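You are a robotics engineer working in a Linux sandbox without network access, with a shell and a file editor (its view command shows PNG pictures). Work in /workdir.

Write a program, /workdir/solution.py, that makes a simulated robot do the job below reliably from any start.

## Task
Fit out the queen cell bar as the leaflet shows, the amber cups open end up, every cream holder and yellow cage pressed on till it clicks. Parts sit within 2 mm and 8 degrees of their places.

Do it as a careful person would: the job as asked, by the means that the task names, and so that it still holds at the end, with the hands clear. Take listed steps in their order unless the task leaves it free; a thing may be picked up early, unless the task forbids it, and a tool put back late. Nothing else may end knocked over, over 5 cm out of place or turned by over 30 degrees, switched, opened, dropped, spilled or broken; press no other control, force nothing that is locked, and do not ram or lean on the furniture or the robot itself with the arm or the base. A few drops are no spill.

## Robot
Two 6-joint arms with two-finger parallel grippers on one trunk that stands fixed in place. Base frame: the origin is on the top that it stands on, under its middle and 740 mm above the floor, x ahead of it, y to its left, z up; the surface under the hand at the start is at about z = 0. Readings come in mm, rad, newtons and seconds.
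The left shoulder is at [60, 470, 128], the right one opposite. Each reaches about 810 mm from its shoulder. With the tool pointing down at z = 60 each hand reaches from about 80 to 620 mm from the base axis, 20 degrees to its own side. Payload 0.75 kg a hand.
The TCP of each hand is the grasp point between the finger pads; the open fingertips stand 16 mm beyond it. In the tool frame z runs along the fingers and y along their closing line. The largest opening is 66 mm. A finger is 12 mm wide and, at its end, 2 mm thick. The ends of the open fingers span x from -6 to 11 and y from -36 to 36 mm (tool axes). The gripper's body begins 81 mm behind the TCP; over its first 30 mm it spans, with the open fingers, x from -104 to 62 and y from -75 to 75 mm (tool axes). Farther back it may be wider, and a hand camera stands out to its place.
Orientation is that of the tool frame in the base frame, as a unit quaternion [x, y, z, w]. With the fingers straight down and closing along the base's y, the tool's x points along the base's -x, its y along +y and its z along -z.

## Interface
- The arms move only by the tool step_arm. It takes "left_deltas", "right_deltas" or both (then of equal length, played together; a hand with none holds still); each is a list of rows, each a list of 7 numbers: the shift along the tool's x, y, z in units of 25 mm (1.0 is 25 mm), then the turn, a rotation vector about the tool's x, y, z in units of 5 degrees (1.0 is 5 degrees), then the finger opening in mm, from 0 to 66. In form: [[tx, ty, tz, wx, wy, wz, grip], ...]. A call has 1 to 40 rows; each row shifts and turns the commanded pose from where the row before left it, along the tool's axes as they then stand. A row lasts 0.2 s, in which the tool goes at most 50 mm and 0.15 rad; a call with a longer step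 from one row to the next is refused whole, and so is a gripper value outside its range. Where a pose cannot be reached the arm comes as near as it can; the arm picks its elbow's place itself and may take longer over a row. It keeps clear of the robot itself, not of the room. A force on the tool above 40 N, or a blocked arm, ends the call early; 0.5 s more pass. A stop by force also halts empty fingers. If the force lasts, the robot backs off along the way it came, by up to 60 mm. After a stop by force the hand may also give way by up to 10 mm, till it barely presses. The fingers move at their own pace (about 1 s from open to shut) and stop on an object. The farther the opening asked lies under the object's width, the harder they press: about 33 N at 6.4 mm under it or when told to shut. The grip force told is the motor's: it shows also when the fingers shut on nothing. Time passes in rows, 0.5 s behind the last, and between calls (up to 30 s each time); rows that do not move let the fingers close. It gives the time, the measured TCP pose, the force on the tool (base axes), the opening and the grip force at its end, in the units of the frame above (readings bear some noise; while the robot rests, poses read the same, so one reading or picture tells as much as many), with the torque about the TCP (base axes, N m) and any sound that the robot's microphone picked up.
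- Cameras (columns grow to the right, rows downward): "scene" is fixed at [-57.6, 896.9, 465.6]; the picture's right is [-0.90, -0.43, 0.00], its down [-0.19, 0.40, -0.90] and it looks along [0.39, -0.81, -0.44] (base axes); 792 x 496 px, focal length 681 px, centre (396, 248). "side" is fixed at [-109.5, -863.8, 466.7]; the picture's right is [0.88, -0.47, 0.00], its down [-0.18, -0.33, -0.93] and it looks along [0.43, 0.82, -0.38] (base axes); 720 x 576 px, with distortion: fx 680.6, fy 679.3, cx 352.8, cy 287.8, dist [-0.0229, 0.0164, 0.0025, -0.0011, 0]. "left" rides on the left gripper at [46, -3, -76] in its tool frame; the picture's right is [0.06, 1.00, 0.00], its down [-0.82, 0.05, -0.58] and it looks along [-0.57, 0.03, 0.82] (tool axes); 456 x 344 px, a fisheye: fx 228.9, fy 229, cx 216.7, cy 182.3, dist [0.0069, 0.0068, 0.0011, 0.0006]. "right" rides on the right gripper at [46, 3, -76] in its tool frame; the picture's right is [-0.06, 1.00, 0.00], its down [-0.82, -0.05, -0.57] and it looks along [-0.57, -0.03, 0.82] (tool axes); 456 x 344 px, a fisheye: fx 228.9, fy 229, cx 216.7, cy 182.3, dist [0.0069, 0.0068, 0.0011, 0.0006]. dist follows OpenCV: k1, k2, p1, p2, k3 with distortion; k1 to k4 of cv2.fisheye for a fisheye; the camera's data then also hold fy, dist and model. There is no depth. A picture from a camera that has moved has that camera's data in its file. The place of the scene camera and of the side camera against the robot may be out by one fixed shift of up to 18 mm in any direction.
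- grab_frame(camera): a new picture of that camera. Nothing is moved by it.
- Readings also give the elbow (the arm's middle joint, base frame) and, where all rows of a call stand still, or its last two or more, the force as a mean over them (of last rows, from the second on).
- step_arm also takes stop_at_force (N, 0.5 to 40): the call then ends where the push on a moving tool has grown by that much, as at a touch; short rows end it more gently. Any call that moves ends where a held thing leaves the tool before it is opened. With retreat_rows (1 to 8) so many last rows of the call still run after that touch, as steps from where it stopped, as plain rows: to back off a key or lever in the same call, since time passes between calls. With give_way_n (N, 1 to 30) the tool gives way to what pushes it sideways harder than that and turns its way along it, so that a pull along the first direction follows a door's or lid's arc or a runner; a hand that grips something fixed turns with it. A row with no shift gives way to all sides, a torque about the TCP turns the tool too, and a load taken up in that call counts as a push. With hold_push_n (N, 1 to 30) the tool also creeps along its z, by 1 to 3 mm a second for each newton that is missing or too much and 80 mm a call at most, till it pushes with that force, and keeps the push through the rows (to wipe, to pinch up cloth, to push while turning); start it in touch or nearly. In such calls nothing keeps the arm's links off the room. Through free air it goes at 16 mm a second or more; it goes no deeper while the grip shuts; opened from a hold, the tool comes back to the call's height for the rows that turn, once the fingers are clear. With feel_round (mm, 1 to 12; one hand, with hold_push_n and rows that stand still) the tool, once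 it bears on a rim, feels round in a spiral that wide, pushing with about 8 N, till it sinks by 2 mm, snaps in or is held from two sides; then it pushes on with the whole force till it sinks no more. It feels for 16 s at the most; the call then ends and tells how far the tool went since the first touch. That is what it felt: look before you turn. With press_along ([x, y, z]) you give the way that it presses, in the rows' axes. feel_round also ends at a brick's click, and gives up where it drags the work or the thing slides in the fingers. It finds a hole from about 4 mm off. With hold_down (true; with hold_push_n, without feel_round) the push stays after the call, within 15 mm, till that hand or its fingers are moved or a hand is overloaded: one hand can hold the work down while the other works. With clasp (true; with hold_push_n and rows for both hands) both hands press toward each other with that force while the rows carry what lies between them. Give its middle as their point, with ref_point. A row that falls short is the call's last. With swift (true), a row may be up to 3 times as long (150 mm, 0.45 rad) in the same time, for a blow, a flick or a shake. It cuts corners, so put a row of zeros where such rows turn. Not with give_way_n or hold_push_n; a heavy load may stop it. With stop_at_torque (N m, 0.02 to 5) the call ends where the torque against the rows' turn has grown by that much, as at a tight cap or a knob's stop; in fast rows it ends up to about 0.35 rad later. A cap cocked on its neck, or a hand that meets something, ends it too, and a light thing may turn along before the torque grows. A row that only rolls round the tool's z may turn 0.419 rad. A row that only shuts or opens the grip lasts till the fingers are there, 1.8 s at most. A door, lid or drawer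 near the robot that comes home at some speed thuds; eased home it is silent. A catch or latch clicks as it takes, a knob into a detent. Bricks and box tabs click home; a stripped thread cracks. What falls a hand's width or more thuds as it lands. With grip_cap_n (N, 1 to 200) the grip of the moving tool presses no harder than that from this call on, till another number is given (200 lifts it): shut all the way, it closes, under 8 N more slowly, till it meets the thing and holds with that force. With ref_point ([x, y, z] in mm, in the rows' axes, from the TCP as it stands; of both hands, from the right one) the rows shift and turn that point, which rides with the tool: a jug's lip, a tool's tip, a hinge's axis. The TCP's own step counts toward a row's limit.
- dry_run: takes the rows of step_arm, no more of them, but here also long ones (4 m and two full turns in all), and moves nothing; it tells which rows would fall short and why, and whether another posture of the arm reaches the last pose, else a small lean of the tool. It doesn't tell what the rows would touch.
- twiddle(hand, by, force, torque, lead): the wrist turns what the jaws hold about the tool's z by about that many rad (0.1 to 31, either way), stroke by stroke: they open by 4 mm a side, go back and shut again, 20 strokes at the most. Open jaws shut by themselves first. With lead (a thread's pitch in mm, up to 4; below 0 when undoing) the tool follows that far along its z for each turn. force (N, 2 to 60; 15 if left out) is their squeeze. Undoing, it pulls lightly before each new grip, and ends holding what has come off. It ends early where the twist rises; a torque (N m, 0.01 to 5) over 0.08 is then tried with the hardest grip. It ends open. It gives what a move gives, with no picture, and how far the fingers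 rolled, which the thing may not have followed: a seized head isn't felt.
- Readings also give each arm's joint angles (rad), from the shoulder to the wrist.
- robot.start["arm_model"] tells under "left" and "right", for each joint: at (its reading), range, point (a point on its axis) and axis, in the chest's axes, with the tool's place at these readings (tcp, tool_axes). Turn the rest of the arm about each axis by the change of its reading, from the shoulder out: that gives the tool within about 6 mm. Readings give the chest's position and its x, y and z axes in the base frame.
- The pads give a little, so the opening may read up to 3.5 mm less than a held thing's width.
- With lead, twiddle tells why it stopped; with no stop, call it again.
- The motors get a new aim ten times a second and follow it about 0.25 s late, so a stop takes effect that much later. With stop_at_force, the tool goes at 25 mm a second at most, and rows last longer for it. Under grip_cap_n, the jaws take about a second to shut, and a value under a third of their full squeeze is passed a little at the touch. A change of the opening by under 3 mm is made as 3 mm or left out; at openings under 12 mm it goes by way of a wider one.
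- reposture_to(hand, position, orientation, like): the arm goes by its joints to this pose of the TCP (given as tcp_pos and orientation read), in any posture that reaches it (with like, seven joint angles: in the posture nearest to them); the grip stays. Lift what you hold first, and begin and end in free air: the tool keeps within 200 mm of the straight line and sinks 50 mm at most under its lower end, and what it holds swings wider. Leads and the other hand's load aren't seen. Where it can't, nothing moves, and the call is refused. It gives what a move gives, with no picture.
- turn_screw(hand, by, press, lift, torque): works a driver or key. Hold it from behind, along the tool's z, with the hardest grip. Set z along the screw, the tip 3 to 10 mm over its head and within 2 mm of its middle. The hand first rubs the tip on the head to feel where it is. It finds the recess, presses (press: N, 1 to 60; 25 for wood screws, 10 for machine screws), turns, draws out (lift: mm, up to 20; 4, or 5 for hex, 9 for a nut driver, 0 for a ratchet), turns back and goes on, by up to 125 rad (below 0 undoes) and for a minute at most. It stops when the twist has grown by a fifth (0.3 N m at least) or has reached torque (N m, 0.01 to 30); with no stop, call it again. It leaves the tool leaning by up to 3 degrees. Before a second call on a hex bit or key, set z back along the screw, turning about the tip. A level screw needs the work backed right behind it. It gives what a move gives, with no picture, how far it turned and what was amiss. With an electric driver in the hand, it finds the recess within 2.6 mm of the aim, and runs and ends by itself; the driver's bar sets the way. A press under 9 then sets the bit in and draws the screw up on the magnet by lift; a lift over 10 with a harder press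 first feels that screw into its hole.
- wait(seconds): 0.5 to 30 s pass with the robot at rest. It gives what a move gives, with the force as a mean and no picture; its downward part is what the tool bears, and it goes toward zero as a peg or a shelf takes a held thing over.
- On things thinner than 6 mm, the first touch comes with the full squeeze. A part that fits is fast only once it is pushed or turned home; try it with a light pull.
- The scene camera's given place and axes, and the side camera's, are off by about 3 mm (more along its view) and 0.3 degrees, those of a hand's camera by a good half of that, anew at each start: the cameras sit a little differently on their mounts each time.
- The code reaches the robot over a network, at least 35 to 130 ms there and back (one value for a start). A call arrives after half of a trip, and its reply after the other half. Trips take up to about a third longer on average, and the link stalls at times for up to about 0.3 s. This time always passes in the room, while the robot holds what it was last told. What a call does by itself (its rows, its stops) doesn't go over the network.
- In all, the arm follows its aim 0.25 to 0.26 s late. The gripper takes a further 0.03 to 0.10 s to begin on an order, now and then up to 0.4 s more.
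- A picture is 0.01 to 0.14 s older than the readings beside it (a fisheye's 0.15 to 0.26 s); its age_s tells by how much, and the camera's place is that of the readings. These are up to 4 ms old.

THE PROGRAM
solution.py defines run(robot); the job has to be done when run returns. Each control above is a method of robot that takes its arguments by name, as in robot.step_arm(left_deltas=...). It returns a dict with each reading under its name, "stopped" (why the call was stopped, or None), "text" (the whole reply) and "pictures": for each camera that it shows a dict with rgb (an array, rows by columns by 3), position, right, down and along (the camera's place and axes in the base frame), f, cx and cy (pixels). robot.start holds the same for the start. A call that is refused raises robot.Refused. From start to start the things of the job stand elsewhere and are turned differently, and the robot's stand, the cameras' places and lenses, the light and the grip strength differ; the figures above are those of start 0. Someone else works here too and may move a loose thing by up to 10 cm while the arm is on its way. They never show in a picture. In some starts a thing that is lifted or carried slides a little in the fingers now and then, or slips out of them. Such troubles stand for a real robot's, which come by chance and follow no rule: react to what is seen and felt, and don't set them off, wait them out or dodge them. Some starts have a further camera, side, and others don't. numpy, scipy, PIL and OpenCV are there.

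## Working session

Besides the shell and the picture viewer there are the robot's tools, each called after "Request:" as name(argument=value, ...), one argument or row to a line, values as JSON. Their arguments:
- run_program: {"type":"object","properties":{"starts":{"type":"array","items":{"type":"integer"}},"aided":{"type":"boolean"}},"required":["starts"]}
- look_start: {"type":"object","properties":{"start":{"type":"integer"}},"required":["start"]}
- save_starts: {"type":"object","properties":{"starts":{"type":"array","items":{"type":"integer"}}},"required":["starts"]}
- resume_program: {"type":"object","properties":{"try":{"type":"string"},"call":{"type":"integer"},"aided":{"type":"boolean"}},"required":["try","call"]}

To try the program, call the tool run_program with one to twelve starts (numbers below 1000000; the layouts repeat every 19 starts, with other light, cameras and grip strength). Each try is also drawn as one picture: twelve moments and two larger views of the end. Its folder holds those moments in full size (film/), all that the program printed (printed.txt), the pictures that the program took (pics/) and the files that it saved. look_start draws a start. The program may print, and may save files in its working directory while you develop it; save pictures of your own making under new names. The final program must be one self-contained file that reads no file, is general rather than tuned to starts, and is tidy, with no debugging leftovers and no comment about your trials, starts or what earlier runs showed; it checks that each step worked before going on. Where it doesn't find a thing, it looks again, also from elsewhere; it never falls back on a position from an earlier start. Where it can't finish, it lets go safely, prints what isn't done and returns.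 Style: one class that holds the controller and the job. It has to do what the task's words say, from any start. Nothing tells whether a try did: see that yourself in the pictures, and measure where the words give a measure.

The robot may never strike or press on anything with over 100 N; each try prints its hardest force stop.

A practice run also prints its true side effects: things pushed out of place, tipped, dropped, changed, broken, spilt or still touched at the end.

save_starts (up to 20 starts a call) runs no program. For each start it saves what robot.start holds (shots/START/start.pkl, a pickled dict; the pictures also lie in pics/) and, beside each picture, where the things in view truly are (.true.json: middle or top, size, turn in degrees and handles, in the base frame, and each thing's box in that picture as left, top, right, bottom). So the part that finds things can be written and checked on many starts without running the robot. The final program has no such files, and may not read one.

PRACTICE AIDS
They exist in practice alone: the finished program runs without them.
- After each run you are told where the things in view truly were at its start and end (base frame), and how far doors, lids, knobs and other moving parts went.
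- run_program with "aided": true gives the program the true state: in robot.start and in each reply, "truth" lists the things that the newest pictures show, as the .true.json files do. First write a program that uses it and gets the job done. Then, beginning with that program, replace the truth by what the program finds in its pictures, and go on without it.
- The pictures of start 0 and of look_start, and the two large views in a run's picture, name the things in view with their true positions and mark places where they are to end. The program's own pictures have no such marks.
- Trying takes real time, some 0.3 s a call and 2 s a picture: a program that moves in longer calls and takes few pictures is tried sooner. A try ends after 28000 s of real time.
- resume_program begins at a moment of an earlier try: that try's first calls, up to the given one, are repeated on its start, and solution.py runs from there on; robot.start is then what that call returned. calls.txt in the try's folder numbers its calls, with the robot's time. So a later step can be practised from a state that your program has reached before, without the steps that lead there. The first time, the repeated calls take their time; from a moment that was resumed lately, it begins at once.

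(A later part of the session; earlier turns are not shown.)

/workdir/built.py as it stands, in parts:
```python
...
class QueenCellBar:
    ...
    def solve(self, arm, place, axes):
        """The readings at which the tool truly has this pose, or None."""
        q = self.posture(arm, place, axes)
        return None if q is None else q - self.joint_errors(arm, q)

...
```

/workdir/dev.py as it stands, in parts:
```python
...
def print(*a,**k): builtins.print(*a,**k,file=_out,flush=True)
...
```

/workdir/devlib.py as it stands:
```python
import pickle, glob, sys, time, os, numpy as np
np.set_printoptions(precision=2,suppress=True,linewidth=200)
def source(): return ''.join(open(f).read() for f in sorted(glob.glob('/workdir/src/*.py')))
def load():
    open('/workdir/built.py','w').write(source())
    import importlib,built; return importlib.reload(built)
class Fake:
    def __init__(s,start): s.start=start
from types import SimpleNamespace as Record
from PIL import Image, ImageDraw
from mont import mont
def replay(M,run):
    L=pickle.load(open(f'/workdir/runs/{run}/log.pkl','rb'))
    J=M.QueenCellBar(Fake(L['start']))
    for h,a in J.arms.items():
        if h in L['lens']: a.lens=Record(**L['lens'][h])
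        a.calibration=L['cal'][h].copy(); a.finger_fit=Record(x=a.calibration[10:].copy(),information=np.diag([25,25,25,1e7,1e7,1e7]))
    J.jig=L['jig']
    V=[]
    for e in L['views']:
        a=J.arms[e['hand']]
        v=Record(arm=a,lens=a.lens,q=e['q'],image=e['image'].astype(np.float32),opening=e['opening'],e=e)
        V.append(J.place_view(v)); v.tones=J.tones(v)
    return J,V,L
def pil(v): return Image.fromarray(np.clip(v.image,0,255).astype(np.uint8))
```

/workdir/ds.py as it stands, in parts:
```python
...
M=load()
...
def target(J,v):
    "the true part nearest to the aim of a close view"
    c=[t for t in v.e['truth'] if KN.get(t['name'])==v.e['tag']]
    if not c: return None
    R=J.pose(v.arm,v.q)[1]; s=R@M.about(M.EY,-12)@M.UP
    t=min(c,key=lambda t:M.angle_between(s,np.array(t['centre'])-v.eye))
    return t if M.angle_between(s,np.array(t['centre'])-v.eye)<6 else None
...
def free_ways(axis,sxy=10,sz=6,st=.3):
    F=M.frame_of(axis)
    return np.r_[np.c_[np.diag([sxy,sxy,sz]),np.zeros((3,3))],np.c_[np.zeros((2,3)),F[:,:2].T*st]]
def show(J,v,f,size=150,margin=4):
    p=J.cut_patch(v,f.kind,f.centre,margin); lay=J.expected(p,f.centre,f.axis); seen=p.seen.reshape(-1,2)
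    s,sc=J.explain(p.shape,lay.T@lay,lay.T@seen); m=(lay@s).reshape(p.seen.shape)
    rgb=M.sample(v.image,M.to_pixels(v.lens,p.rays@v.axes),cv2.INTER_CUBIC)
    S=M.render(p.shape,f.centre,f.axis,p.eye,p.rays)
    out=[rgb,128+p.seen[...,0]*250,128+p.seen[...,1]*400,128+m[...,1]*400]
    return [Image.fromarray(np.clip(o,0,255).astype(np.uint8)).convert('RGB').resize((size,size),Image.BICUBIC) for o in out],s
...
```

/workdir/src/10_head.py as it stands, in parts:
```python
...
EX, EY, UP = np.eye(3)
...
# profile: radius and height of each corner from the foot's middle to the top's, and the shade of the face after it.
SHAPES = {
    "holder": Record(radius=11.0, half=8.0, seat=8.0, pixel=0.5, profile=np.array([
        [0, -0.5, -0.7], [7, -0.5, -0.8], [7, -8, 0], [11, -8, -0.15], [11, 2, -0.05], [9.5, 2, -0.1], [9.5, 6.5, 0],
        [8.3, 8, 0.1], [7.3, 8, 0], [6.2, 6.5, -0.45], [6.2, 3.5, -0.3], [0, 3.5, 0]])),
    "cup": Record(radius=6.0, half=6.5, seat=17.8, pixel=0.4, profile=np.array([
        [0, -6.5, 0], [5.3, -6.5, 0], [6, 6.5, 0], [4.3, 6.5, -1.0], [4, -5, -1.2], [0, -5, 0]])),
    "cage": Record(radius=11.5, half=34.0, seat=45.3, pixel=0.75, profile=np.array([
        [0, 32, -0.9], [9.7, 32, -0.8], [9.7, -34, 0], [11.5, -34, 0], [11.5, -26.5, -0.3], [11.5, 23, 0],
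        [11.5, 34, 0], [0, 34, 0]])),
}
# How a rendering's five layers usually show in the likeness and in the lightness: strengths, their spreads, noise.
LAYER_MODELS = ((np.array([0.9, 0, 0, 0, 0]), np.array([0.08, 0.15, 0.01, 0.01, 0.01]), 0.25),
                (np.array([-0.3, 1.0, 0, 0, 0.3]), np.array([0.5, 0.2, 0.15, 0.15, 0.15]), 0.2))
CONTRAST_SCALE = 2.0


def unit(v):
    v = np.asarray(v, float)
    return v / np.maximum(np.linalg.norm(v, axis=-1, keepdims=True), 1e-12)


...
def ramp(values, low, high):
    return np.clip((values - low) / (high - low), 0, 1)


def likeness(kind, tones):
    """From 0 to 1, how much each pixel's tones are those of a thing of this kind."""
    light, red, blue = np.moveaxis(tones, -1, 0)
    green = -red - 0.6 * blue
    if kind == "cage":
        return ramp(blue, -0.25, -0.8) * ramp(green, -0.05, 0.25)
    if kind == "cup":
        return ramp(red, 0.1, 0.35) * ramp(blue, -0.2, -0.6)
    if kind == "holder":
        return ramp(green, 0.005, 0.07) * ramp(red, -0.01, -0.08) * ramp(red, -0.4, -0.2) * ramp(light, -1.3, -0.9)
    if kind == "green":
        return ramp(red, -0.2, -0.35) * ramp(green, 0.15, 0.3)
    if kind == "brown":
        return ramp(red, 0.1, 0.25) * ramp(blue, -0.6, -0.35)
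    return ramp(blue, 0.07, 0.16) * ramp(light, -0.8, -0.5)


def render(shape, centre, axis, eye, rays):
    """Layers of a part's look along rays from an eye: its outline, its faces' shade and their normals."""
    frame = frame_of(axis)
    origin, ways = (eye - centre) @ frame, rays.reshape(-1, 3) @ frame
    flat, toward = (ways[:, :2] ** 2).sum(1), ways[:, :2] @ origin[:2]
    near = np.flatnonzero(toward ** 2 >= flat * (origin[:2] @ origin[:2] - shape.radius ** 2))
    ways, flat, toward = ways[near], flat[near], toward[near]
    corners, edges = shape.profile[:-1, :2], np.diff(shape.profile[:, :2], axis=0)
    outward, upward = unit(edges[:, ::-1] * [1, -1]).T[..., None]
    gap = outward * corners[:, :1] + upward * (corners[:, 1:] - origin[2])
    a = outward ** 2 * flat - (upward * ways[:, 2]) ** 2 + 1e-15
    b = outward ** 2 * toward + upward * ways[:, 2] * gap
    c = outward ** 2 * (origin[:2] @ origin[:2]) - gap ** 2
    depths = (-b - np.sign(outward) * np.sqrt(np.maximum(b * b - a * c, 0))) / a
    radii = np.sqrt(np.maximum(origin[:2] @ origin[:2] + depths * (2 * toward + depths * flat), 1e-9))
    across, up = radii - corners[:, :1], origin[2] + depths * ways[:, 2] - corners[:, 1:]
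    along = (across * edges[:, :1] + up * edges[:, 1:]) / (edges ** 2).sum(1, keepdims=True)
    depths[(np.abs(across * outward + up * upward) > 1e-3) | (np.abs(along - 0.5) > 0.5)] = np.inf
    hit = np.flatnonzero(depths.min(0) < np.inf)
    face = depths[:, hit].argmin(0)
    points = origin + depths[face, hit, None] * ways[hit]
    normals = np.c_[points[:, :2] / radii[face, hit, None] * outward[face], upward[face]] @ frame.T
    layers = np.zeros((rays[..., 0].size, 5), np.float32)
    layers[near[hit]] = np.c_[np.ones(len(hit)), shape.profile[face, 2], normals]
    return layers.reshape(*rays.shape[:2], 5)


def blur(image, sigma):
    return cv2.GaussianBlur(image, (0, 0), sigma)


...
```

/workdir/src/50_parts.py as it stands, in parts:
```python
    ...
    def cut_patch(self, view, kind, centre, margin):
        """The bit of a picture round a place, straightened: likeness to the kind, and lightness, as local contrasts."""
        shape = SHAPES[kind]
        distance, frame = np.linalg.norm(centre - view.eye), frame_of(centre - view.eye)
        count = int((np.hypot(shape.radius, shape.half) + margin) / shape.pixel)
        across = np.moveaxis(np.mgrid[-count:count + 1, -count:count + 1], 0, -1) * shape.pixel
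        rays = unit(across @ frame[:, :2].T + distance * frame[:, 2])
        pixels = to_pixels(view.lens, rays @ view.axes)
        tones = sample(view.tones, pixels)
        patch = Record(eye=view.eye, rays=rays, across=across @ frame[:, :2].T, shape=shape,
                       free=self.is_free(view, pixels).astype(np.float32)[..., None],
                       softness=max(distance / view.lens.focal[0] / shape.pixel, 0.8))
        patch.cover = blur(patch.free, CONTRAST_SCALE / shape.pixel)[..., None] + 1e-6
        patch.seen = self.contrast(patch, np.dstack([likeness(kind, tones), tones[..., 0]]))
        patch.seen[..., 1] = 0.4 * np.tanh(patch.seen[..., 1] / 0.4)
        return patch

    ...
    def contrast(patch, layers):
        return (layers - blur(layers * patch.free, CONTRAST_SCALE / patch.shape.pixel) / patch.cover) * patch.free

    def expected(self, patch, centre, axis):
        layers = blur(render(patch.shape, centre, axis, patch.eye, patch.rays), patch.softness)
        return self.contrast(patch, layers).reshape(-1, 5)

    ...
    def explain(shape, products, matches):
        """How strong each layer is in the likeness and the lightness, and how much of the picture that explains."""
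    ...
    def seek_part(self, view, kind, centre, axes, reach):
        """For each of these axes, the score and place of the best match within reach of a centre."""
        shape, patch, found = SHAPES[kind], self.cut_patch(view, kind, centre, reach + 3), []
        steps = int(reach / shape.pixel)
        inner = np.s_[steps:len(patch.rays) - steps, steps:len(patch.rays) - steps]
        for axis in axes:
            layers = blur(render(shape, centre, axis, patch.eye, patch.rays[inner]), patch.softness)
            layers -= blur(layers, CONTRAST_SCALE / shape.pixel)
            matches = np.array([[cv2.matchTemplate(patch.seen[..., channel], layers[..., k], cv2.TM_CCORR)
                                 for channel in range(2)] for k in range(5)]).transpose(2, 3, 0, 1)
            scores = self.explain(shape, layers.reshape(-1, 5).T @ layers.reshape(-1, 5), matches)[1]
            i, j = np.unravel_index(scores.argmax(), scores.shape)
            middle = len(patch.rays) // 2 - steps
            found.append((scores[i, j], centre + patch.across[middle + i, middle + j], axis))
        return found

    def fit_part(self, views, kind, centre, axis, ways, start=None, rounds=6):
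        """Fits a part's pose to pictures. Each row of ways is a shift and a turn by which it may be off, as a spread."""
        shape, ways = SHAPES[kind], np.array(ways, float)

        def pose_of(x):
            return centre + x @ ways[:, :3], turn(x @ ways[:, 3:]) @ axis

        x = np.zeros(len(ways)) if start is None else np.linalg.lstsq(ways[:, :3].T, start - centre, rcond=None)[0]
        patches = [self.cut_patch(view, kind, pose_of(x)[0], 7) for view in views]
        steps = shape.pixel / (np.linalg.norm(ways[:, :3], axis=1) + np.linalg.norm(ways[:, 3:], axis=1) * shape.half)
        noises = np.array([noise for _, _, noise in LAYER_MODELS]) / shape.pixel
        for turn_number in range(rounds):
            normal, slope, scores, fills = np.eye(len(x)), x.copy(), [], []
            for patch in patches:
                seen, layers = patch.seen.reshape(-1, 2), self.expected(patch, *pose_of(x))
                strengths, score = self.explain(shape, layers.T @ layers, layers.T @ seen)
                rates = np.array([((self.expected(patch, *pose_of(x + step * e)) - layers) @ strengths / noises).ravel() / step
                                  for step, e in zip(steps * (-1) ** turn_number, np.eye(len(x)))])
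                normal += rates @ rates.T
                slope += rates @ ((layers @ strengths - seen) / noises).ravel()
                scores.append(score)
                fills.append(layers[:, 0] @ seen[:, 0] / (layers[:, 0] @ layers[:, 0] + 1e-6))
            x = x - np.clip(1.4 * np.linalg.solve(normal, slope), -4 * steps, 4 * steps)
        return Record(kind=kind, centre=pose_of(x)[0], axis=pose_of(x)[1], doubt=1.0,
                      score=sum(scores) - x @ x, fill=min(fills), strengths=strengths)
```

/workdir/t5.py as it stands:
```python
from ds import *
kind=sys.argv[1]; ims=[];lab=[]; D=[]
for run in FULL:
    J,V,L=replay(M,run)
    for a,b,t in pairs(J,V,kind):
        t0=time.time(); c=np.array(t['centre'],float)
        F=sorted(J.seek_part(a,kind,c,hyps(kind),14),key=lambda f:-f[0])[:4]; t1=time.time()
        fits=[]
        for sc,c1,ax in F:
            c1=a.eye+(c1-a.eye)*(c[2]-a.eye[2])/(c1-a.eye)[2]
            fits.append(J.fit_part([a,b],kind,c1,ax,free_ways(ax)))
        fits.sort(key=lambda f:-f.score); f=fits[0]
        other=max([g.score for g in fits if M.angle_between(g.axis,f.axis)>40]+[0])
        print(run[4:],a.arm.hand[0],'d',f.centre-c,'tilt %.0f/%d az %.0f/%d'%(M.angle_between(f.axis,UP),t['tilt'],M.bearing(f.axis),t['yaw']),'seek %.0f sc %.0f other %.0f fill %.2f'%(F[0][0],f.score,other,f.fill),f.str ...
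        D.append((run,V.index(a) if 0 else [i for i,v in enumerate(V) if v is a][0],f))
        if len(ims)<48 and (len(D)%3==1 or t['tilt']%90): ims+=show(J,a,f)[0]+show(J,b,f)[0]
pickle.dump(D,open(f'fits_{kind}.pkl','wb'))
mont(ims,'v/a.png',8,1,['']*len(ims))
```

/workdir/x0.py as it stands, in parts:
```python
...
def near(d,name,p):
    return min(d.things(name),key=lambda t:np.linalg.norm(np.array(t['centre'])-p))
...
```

View /workdir/v/a.png

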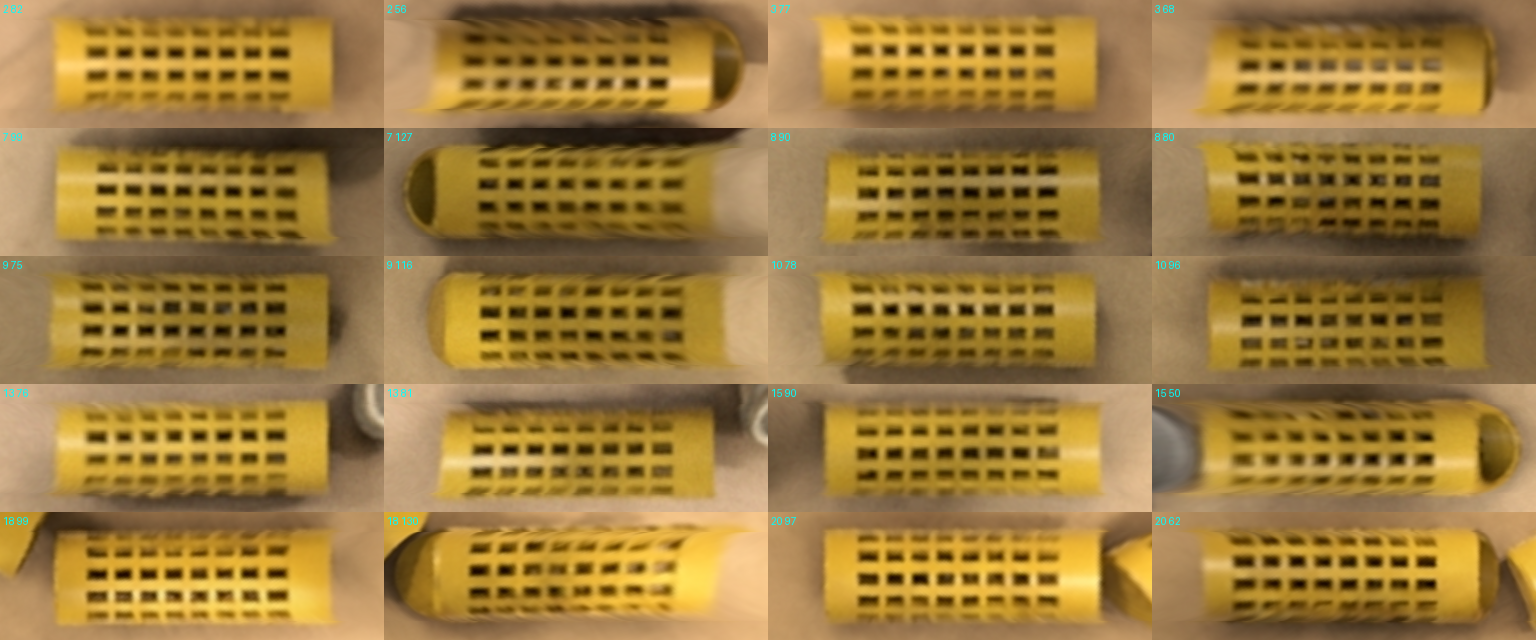

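```bash
cd /workdir && python3 - <<'E'
h=open('src/10_head.py').read()
h=h.replace('''seat=8.0, pixel=0.5, profile''','''seat=8.0, pixel=0.5, scale=2.0, slots=0, profile''').replace("seat=17.8, pixel=0.4,","seat=17.8, pixel=0.4, scale=2.0, slots=0,").replace("seat=45.3, pixel=0.75,","seat=45.3, pixel=0.8, scale=4.0, slots=8,")
h=h.replace('''[11.5, -34, 0], [11.5, -26.5, -0.3], [11.5, 23, 0],
        [11.5, 34, 0]''','''[11.5, -34, 0], [11.5, -24.5, -0.3], [11.5, 27.5, 0],
        [11.5, 34, 0]''')
h=h.replace('''    layers[near[hit]] = np.c_[np.ones(len(hit)), shape.profile[face, 2], normals]
''','''    ripple = np.cos(2 * np.pi * shape.slots * along[face, hit]) * (face == SLOTTED_FACE) * bool(shape.slots)
    layers[near[hit]] = np.c_[np.ones(len(hit)), shape.profile[face, 2] * (1 - ripple), normals]
''')
h=h.replace("CONTRAST_SCALE = 2.0","SLOTTED_FACE = 4")
h=h.replace("ramp(red, -0.4, -0.2)","ramp(red, -0.33, -0.17)")
open('src/10_head.py','w').write(h)
p=open('src/50_parts.py').read()
p=p.replace("CONTRAST_SCALE / shape.pixel","shape.scale / shape.pixel").replace("CONTRAST_SCALE / patch.shape.pixel","patch.shape.scale / patch.shape.pixel")
open('src/50_parts.py','w').write(p)
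E
python3 t5.py cage | cut -c1-120
cat > t7.py <<'E'
from ds import *
kind=sys.argv[1]; D=pickle.load(open(f'fits_{kind}.pkl','rb')); C={}; S=M.SHAPES[kind]; data=[]
for run,i,f in D:
    if run not in C: C[run]=replay(M,run)
    J,V,L=C[run]; t=target(J,V[i])
    if kind!='cage' and t['tilt']==0: f.axis=UP.copy(); f.up=True
    else: f.up=False
    if kind=='cage' and f.fill<.4: continue
    data.append([J,V[i:i+2],f])
def build(x):
    if kind=='holder':
        rb,r1,h0,h1,r2,h2,r3,r4,r5,h5,hf=x[:11]; s=x[11:]
        return np.array([[0,-.5,-.7],[7,-.5,-.8],[7,-8,0],[rb,-8,s[0]],[r1,h0,s[1]],[r1,h1,s[2]],[r2,h1,s[3]],[r2,h2,s[4]],[r3,8,0],[r4,8,s[5]],[r5,h5,s[6]],[r5,hf,s[7]],[0,hf,0]])
    if kind=='cup':
        return np.array([[0,-6.5,0],[x[0],-6.5,x[3]],[x[1],6.5,0],[x[2],6.5,x[4]],[x[2]-.4,-5,x[5]],[0,-5,0]])
    return np.array([[0,32,-.9],[x[0],32,x[5]],[x[0],-34,0],[x[1],-34,0],[x[1],x[3],x[6]],[x[2],x[4],0],[x[2],34,0],[0,34,0]])
x=np.array({'holder':[10.9,11,-3,2,9.5,6.5,8.3,7.3,6.2,6.5,3.5,-.25,-.2,-.15,-.2,-.1,-.1,-.5,-.4],'cup':[5.3,6,4.3,0,-.7,-.8],'cage':[9.7,11.5,11.4,-24.5,27.5,-.8,-.3]}[kind]); x0=x.copy()
ng={'holder':11,'cup':3,'cage':5}[kind]; steps=np.r_[[.3]*ng,[.05]*(len(x)-ng)]
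nz=np.array([n for _,_,n in M.LAYER_MODELS])/S.pixel
for it in range(7):
    S.profile=build(x); rad=S.radius; S.radius=rad+1
    N=np.diag((1/(steps*4))**2); g=N@(x-x0); tot=0; ST=[]
    for d in data:
        J,vs,f=d; w=free_ways(f.axis); up=f.up
        f=d[2]=J.fit_part(vs,kind,f.centre,f.axis,w[:3] if up else w,rounds=2); f.up=up; tot+=f.score
        for v in vs:
            S.profile=build(x); p=J.cut_patch(v,kind,f.centre,5); lay=J.expected(p,f.centre,f.axis); seen=p.seen.reshape(-1,2)
            s,sc=J.explain(S,lay.T@lay,lay.T@seen); ST.append(s.T.ravel()); R=[]
            for k in range(len(x)):
                st=steps[k]*(-1)**it; y=x.copy(); y[k]+=st; S.profile=build(y)
                R.append(((J.expected(p,f.centre,f.axis)-lay)@s/nz).ravel()/st)
            R=np.array(R); N+=R@R.T; g+=R@((lay@s-seen)/nz).ravel()
        S.profile=build(x)
    x=x-np.linalg.solve(N,g); S.radius=rad
    print('%.0f'%(tot/len(data)),x)
print(np.mean(ST,0),np.std(ST,0))
E
python3 t7.py holder; python3 t7.py cup; python3 t7.py cage
```

```text
start2 r d [11.97 -3.56 -1.14] tilt 91/90 az -63/117 seek 470 sc 2130 other 1782 fill 0.61 [0.08 0.56 0.09 0.12 0.19] 0.
start2 r d [11.94 -2.54 -0.6 ] tilt 89/90 az 62/61 seek 1319 sc 2560 other 2399 fill 0.72 [-0.21  0.37 -0.33  0.17  0.44
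start2 r d [11.68 -2.16 -1.05] tilt 91/90 az -123/-34 seek 939 sc 2802 other 2572 fill 0.66 [ 0.28  0.59 -0.08 -0.14  0.
start2 r d [10.6  -1.32 -1.09] tilt 90/90 az -78/103 seek 1050 sc 2515 other 2320 fill 0.70 [-0.17  0.34 -0.26  0.08  0.
start3 r d [-3.08 -2.65 -2.39] tilt 89/90 az 56/56 seek 889 sc 2514 other 2500 fill 0.74 [-0.04  0.35 -0.12 -0.03  0.26]
start3 r d [-1.51 -0.83 -2.  ] tilt 88/90 az -174/7 seek 426 sc 2835 other 2631 fill 0.74 [-0.01  0.43 -0.21  0.36  0.24
start3 r d [-1.77 -2.29 -2.06] tilt 90/90 az -113/-112 seek 560 sc 3070 other 2809 fill 0.73 [-0.2   0.42 -0.26  0.11  0
start3 r d [-2.34 -0.31 -0.42] tilt 92/90 az 11/10 seek 1303 sc 3544 other 3431 fill 0.72 [0.47 0.6  0.11 0.21 0.1 ] 0.3
start1 r d [-3.14 -0.46 -0.31] tilt 91/90 az -149/32 seek 1431 sc 2690 other 2502 fill 0.71 [-0.07  0.45  0.1  -0.16  0.
start1 r d [-4.42 -0.14 -2.03] tilt 92/90 az 166/166 seek 1389 sc 2888 other 2842 fill 0.71 [-0.03 -0.35  0.11  0.14  0.
start1 r d [-2.88 -0.6   0.49] tilt 90/90 az -60/-60 seek 1610 sc 2825 other 2658 fill 0.74 [-0.06  0.32 -0.25 -0.14  0.
start8 r d [-11.96  -3.27  -1.47] tilt 93/90 az -92/89 seek 1215 sc 2298 other 2168 fill 0.49 [ 0.47  0.58 -0.14 -0.11 -
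start8 r d [-9.86 -4.91 -0.18] tilt 102/102 az 35/-15 seek 720 sc 2816 other 2664 fill 0.72 [ 0.09  0.31 -0.17  0.25  0.
start8 r d [-6.02 -4.25 -1.49] tilt 91/90 az -99/-99 seek 684 sc 2936 other 2725 fill 0.72 [-0.3   0.41 -0.37  0.06  0.4
start14 r d [ 2.14 -4.06 -0.11] tilt 98/102 az 139/139 seek 810 sc 2106 other 1851 fill 0.46 [0.01 0.34 0.13 0.14 0.2 ] 
start14 r d [ 1.36 -2.25 -2.99] tilt 91/90 az 73/-17 seek 910 sc 2675 other 2450 fill 0.70 [0.16 0.65 0.02 0.03 0.33] 0.
start14 r d [ 1.34 -2.08 -1.61] tilt 90/90 az -97/-97 seek 477 sc 2749 other 2534 fill 0.74 [-0.03  0.46  0.27 -0.22  0.
start16 r d [ 1.11 -3.97 -2.53] tilt 88/90 az 172/82 seek 311 sc 2185 other 1807 fill 0.55 [0.05 0.35 0.03 0.27 0.19] 0.
start16 r d [ 2.4  -3.76 -2.49] tilt 89/90 az 135/-44 seek 1299 sc 2562 other 2342 fill 0.63 [ 0.11  0.49 -0.05  0.02  0
start16 r d [ 2.74 -2.77 -1.05] tilt 89/90 az 80/-11 seek 1067 sc 2315 other 2303 fill 0.57 [-0.05  0.32 -0.2   0.01  0.
start16 r d [ 2.49 -3.   -1.87] tilt 90/90 az 104/-76 seek 1267 sc 2875 other 2653 fill 0.71 [-0.02  0.49 -0.3   0.05  0
376 [11.24 11.3  -3.44  2.37  9.51  6.76  8.27  7.07  6.23  6.59  3.52 -0.33 -0.25 -0.22 -0.1  -0.03  0.06 -0.49 -0.3 ]
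447 [11.4  11.49 -3.81  2.49  9.29  6.95  8.13  7.    6.1   6.59  3.47 -0.4  -0.32 -0.3  -0.1  -0.01  0.02 -0.55 -0.32]
478 [11.57 11.62 -3.56  2.84  9.44  6.89  8.07  7.02  6.2   6.62  3.42 -0.47 -0.39 -0.35 -0.15 -0.02  0.09 -0.52 -0.32]
495 [11.58 11.66 -3.62  2.85  9.41  6.83  8.01  6.99  6.07  6.6   3.46 -0.53 -0.44 -0.39 -0.17 -0.03  0.01 -0.59 -0.34]
503 [11.64 11.67 -3.55  3.12  9.55  6.76  8.04  7.04  6.15  6.61  3.46 -0.58 -0.5  -0.44 -0.24 -0.06  0.04 -0.58 -0.35]
509 [11.61 11.67 -3.61  3.18  9.5   6.76  7.96  7.01  6.02  6.59  3.53 -0.63 -0.54 -0.48 -0.23 -0.08 -0.04 -0.66 -0.37]
511 [11.64 11.68 -3.58  3.31  9.65  6.69  8.05  7.1   6.11  6.59  3.55 -0.68 -0.59 -0.53 -0.31 -0.13 -0.02 -0.65 -0.39]
[ 0.76  0.31 -0.    0.    0.    0.47  0.75 -0.01  0.02  0.21] [0.18 0.37 0.   0.   0.   0.14 0.13 0.09 0.11 0.09]
449 [ 4.83  5.64  4.23 -0.04 -0.76 -0.95]
540 [ 4.56  5.28  4.11 -0.11 -0.85 -1.1 ]
582 [ 4.51  5.18  4.1  -0.13 -0.87 -1.18]
586 [ 4.49  5.12  4.02 -0.13 -0.91 -1.25]
589 [ 4.51  5.12  4.03 -0.12 -0.92 -1.29]
588 [ 4.48  5.09  3.98 -0.12 -0.95 -1.32]
589 [ 4.5   5.11  4.   -0.11 -0.95 -1.34]
[ 0.9  -0.04 -0.   -0.   -0.   -0.18  0.98 -0.05 -0.01  0.28] [0.12 0.23 0.   0.   0.   0.16 0.1  0.06 0.1  0.13]
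2740 [  9.6   11.28  11.21 -24.22  27.01  -0.98  -0.28]
3034 [  9.44  10.96  10.89 -24.19  26.89  -1.04  -0.28]
3364 [  9.45  10.87  10.79 -24.18  26.77  -1.07  -0.27]
3436 [  9.26  10.68  10.59 -24.22  26.75  -1.09  -0.27]
3546 [  9.34  10.69  10.58 -24.21  26.67  -1.08  -0.26]
3540 [  9.11  10.57  10.44 -24.24  26.64  -1.1   -0.26]
3586 [  9.16  10.62  10.47 -24.21  26.56  -1.11  -0.26]
[ 0.84 -0.19  0.    0.   -0.01  0.15  0.54 -0.03  0.04  0.19] [0.08 0.1  0.01 0.01 0.01 0.13 0.07 0.14 0.12 0.1 ]
```

```bash
cd /workdir && python3 - <<'E'
h=open('src/10_head.py').read()
i=h.index('SHAPES = {'); j=h.index('SLOTTED_FACE')
h=h[:i]+'''SHAPES = {
    "holder": Record(radius=11.0, half=8.0, seat=8.0, pixel=0.5, scale=2.0, slots=0, profile=np.array([
        [0, -0.5, -0.7], [7, -0.5, -0.8], [7, -8, 0], [11, -8, -0.45], [11, 3, -0.36], [9.5, 3, -0.2], [9.5, 6.7, -0.08],
        [8.05, 8, 0], [7.05, 8, 0], [6.1, 6.6, -0.5], [6.1, 3.5, -0.29], [0, 3.5, 0]])),
    "cup": Record(radius=6.0, half=6.5, seat=17.8, pixel=0.4, scale=2.0, slots=0, profile=np.array([
        [0, -6.5, 0], [4.9, -6.5, -0.1], [5.5, 6.5, 0], [4, 6.5, -0.93], [3.6, -5, -1.3], [0, -5, 0]])),
    "cage": Record(radius=11.5, half=34.0, seat=45.3, pixel=0.8, scale=4.0, slots=8, profile=np.array([
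        [0, 32, -0.7], [9.4, 32, -0.65], [9.4, -34, 0], [11, -34, 0], [11, -24.2, -0.15], [10.8, 26.6, 0],
        [10.8, 34, 0], [0, 34, 0]])),
}
# How a rendering's layers (outline, shade, normals, rim of the outline) usually show in the likeness and in
# the lightness: their strengths, the spread of these, and the picture's noise.
LAYER_MODELS = ((np.array([0.85, 0, 0, 0, 0, 0]), np.array([0.06, 0.1, 0.01, 0.01, 0.01, 0.3]), 0.25),
                (np.array([0, 1.0, 0, 0, 0.22, 0]), np.array([0.4, 0.06, 0.1, 0.1, 0.1, 0.1]), 0.2))
'''+h[j:]
i=h.index('def render('); 
h=h.replace('''def render(shape, centre, axis, eye, rays):
    """Layers of a part's look along rays from an eye: its outline, its faces' shade and their normals."""''','''def render(shape, centre, axis, eye, rays, softness):
    """The layers of a part's look along rays from an eye."""''')
h=h.replace('''    return layers.reshape(*rays.shape[:2], 5)
''','''    layers = blur(layers.reshape(*rays.shape[:2], 5), softness)
    return np.dstack([layers, 4 * layers[..., 0] * (1 - layers[..., 0])])
''')
open('src/10_head.py','w').write(h)
p=open('src/50_parts.py').read()
p=p.replace('''        layers = blur(render(patch.shape, centre, axis, patch.eye, patch.rays), patch.softness)
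        return self.contrast(patch, layers).reshape(-1, 5)''','''        layers = render(patch.shape, centre, axis, patch.eye, patch.rays, patch.softness)
        return self.contrast(patch, layers).reshape(-1, layers.shape[-1])''')
p=p.replace("blur(render(shape, centre, axis, patch.eye, patch.rays[inner]), patch.softness)","render(shape, centre, axis, patch.eye, patch.rays[inner], patch.softness)")
p=p.replace('''            matches = np.array([[cv2.matchTemplate(patch.seen[..., channel], layers[..., k], cv2.TM_CCORR)
                                 for channel in range(2)] for k in range(5)]).transpose(2, 3, 0, 1)
            scores = self.explain(shape, layers.reshape(-1, 5).T @ layers.reshape(-1, 5), matches)[1]
''','''            matches = np.array([[cv2.matchTemplate(seen, layer, cv2.TM_CCORR) for seen in cv2.split(patch.seen)]
                                for layer in cv2.split(layers)]).transpose(2, 3, 0, 1)
            scores = self.explain(shape, np.tensordot(layers, layers, [(0, 1)] * 2), matches)[1]
''')
p=p.replace('''                rates = np.array([((self.expected(patch, *pose_of(x + step * e)) - layers) @ strengths / noises).ravel() / step
                                  for step, e in zip(steps * (-1) ** turn_number, np.eye(len(x)))])
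                normal += rates @ rates.T
                slope += rates @ ((layers @ strengths - seen) / noises).ravel()
''','''                changes = np.array([(self.expected(patch, *pose_of(x + step * e)) - layers) @ strengths / noises / step
                                    for step, e in zip(steps * (-1) ** turn_number, np.eye(len(x)))])
                rim = unit(layers[:, -1])[:, None]
                rates = (changes - rim * (changes * rim).sum(1, keepdims=True)).reshape(len(x), -1)
                normal += rates @ rates.T
                slope += rates @ ((layers @ strengths - seen) / noises).ravel()
''')
p=p.replace("fills.append(layers[:, 0] @ seen[:, 0] / (layers[:, 0] @ layers[:, 0] + 1e-6))","fills.append(1 - ((layers @ strengths - seen) ** 2 / noises ** 2).sum() / ((seen / noises) ** 2 + 1e-9).sum())")
open('src/50_parts.py','w').write(p)
d=open('ds.py').read().replace("    S=M.render(p.shape,f.centre,f.axis,p.eye,p.rays)\n",""); open('ds.py','w').write(d)
E
for k in holder cup cage; do python3 t5.py $k | cut -c6-96; done
```

```text
2 r d [ 8.44 -0.69  0.1 ] tilt 6/0 az 112/-86 seek 147 sc 204 other 0 fill 0.38 [0.28 0.96 
2 r d [ 7.27 -1.45  1.43] tilt 1/0 az 103/-80 seek 518 sc 977 other 716 fill 0.67 [ 0.62  0
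2 l d [ 8.63 -0.99  0.23] tilt 4/0 az -139/-90 seek 633 sc 668 other 576 fill 0.08 [ 0.4   
2 l d [ 8.1  -3.    1.09] tilt 8/0 az -156/7 seek 228 sc 355 other 68 fill 0.34 [ 0.37  0.9
3 l d [0.13 0.09 1.66] tilt 3/0 az -158/55 seek 162 sc 165 other 12 fill 0.26 [ 0.3   0.94 
3 l d [-1.34 -1.82  1.42] tilt 3/0 az 126/-138 seek 600 sc 1062 other 944 fill 0.73 [ 0.72 
3 l d [-0.76 -0.51  2.18] tilt 1/0 az 132/-91 seek 549 sc 1061 other 909 fill 0.61 [ 0.66  
3 l d [-0.74 -2.81  1.06] tilt 88/20 az -150/-113 seek 122 sc 189 other 94 fill 0.12 [ 0.43
1 r d [-3.6  -0.22  0.87] tilt 1/0 az 146/-54 seek 93 sc 212 other 0 fill 0.35 [ 0.27  0.96
1 l d [-2.04 -0.24 -0.41] tilt 3/0 az 131/-100 seek 568 sc 1124 other 823 fill 0.66 [ 0.66 
1 l d [-2.67 -0.14 -0.32] tilt 1/0 az 69/140 seek 526 sc 680 other 543 fill 0.25 [ 0.5   0.
1 l d [-2.8  -0.42  0.22] tilt 6/0 az -58/156 seek 133 sc 241 other 55 fill 0.37 [ 0.31  0.
8 r d [-5.21 -4.23  1.25] tilt 8/0 az 100/175 seek 154 sc 204 other 0 fill 0.30 [ 0.4   0.9
8 l d [-3.45 -3.65 -0.66] tilt 1/0 az -158/-92 seek 595 sc 1127 other 704 fill 0.46 [ 0.73 
8 l d [-2.84 -3.41  0.11] tilt 3/0 az 118/-60 seek 128 sc 231 other 28 fill 0.46 [ 0.34  0.
8 l d [-3.45 -3.16 -0.49] tilt 4/0 az -52/-27 seek 136 sc 244 other 10 fill 0.45 [ 0.3   0.
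14 r d [ 0.69 -1.99 -0.08] tilt 4/0 az 49/-149 seek 93 sc 158 other 0 fill 0.22 [ 0.32  0.9
14 l d [ 2.24 -1.48 -0.43] tilt 3/0 az 173/-89 seek 515 sc 1064 other 792 fill 0.46 [ 0.66 
14 l d [ 0.91 -1.35  0.45] tilt 4/0 az -103/-172 seek 159 sc 205 other 0 fill 0.28 [0.32 0.
14 l d [ 1.43 -2.06 -0.07] tilt 6/0 az 160/12 seek 125 sc 151 other 0 fill 0.25 [ 0.23  0.9
16 r d [ 2.54 -2.76 -0.39] tilt 1/0 az 54/120 seek 169 sc 353 other 68 fill 0.54 [0.4  0.99
16 l d [ 4.07 -2.85  0.49] tilt 1/0 az -127/-96 seek 475 sc 615 other 540 fill 0.21 [ 0.57 
16 l d [ 2.4  -3.57  0.24] tilt 4/0 az -160/38 seek 171 sc 292 other 6 fill 0.43 [ 0.31  0.
16 l d [ 3.51 -1.51  1.68] tilt 2/0 az -128/48 seek 466 sc 1019 other 802 fill 0.69 [ 0.68 
2 r d [ 9.75 -0.82  0.24] tilt 1/0 az 164/-117 seek 333 sc 484 other 240 fill 0.59 [-0.38  
2 r d [ 6.96 -1.7  -0.17] tilt 2/0 az 107/-90 seek 229 sc 513 other 63 fill 0.47 [-0.05  0.
2 l d [ 8.3  -1.81 -1.72] tilt 1/0 az -12/-90 seek 418 sc 792 other 437 fill 0.70 [-0.15  1
2 l d [ 8.11 -0.82 -0.17] tilt 2/0 az -160/-147 seek 433 sc 752 other 406 fill 0.68 [-0.17 
3 r d [-0.48 -1.31  0.14] tilt 87/90 az -87/4 seek 220 sc 349 other 329 fill 0.52 [-0.34  1
3 l d [-0.9  -1.5  -0.31] tilt 1/0 az -60/-91 seek 354 sc 710 other 320 fill 0.61 [-0.18  0
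3 l d [-1.5  -2.05 -0.66] tilt 4/0 az 96/-167 seek 361 sc 606 other 384 fill 0.63 [-0.47  0
1 l d [-2.43 -1.01 -0.69] tilt 3/0 az 143/115 seek 350 sc 760 other 535 fill 0.76 [-0.55  0
1 l d [-3.17 -0.29 -0.03] tilt 2/0 az 91/-80 seek 369 sc 726 other 423 fill 0.67 [-0.4   1.
1 l d [-2.36 -0.57 -0.77] tilt 3/0 az 102/-100 seek 360 sc 698 other 355 fill 0.63 [-0.08  
1 l d [-2.39 -0.54 -0.73] tilt 3/0 az 117/-100 seek 333 sc 620 other 462 fill 0.48 [-0.23  
8 r d [-3.56 -3.53 -0.15] tilt 1/0 az 74/-92 seek 377 sc 687 other 372 fill 0.75 [-0.1   0.
8 r d [-3.19 -3.77 -1.2 ] tilt 4/0 az 90/-92 seek 335 sc 552 other 348 fill 0.60 [-0.14  0.
8 l d [-3.75 -2.84 -0.13] tilt 1/0 az 99/-92 seek 408 sc 690 other 341 fill 0.74 [-0.1   0.
8 l d [-3.37 -3.87  0.67] tilt 5/0 az 83/169 seek 319 sc 561 other 308 fill 0.55 [-0.47  1.
14 r d [ 0.5  -2.47  0.64] tilt 1/0 az 40/-26 seek 284 sc 667 other 340 fill 0.70 [-0.46  0
14 r d [ 0.09 -2.38 -0.09] tilt 0/0 az 136/-89 seek 415 sc 673 other 356 fill 0.51 [-0.04  
14 l d [ 2.32 -2.74 -0.09] tilt 3/0 az 119/-179 seek 307 sc 604 other 282 fill 0.77 [-0.1  
14 l d [ 1.29 -2.55  1.51] tilt 5/0 az 99/12 seek 328 sc 588 other 247 fill 0.55 [-0.03  0.
16 r d [ 3.35 -2.98 -1.29] tilt 2/0 az 101/0 seek 365 sc 608 other 387 fill 0.48 [-0.2   0.
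16 l d [ 3.82 -3.21 -0.8 ] tilt 1/0 az 120/31 seek 357 sc 710 other 434 fill 0.80 [-0.08  1
16 l d [ 3.05 -1.6  -0.9 ] tilt 2/0 az -87/-96 seek 354 sc 600 other 270 fill 0.49 [-0.21  
16 l d [ 3.31 -1.5  -0.33] tilt 81/90 az 169/-99 seek 70 sc 173 other 170 fill 0.29 [-0.33 
2 r d [12.51 -3.2   0.31] tilt 90/90 az -63/117 seek 797 sc 3002 other 2320 fill 0.44 [0.14
2 r d [11.44 -2.04  0.74] tilt 90/90 az 62/61 seek 1869 sc 3709 other 3247 fill 0.38 [-0.07
2 r d [11.45 -1.78  0.1 ] tilt 90/90 az -123/-34 seek 1099 sc 3743 other 2881 fill 0.28 [ 0
2 r d [10.32 -1.18  0.75] tilt 90/90 az -77/103 seek 1240 sc 3571 other 2885 fill 0.45 [-0.
3 r d [-2.94 -1.95 -0.66] tilt 90/90 az 56/56 seek 1115 sc 3799 other 3084 fill 0.50 [ 0.04
3 r d [-1.84 -0.42 -0.91] tilt 89/90 az -174/7 seek 522 sc 3860 other 3042 fill 0.53 [ 0.13
3 r d [-1.95 -2.08 -0.54] tilt 90/90 az -112/-112 seek 563 sc 4042 other 3353 fill 0.35 [-0
3 r d [-2.12 -0.38  0.34] tilt 91/90 az 11/10 seek 1400 sc 4226 other 3643 fill 0.44 [0.48 
1 r d [-3.2  -0.63  1.29] tilt 90/90 az -149/32 seek 1858 sc 3954 other 3043 fill 0.42 [ 0.
1 r d [-3.86 -0.19  1.83] tilt 90/90 az 166/166 seek 1693 sc 3394 other 3004 fill 0.41 [0.1
1 r d [-3.15 -1.01  2.1 ] tilt 89/90 az -60/-60 seek 1961 sc 4000 other 3050 fill 0.44 [ 0.
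8 r d [-11.72  -3.44  -0.16] tilt 91/90 az -92/89 seek 1717 sc 3139 other 2521 fill 0.23 [ 
8 r d [-9.83 -3.96  1.26] tilt 101/102 az 35/-15 seek 743 sc 4192 other 1966 fill 0.43 [ 0.
8 r d [-6.41 -4.17  0.28] tilt 90/90 az -100/-99 seek 819 sc 4070 other 3270 fill 0.50 [-0.
14 r d [ 2.2  -3.74  0.13] tilt 99/102 az 139/139 seek 853 sc 2707 other 1514 fill 0.22 [0.
14 r d [ 1.25 -2.24 -2.02] tilt 90/90 az 73/-17 seek 1560 sc 3595 other 2943 fill 0.41 [0.1
14 r d [ 1.75 -2.45 -0.38] tilt 90/90 az -97/-97 seek 638 sc 3525 other 2838 fill 0.38 [ 0.
16 r d [ 1.12 -3.25 -1.88] tilt 90/90 az 172/82 seek 406 sc 2918 other 2397 fill 0.31 [0.03
16 r d [ 2.31 -3.26 -1.06] tilt 89/90 az 136/-44 seek 1750 sc 3276 other 2605 fill 0.36 [ 0
16 r d [ 2.43 -2.65  0.46] tilt 89/90 az 79/-11 seek 1276 sc 3338 other 2787 fill 0.21 [ 0.
16 r d [ 2.21 -3.03 -0.91] tilt 90/90 az 104/-76 seek 1911 sc 3890 other 3152 fill 0.45 [ 0
```

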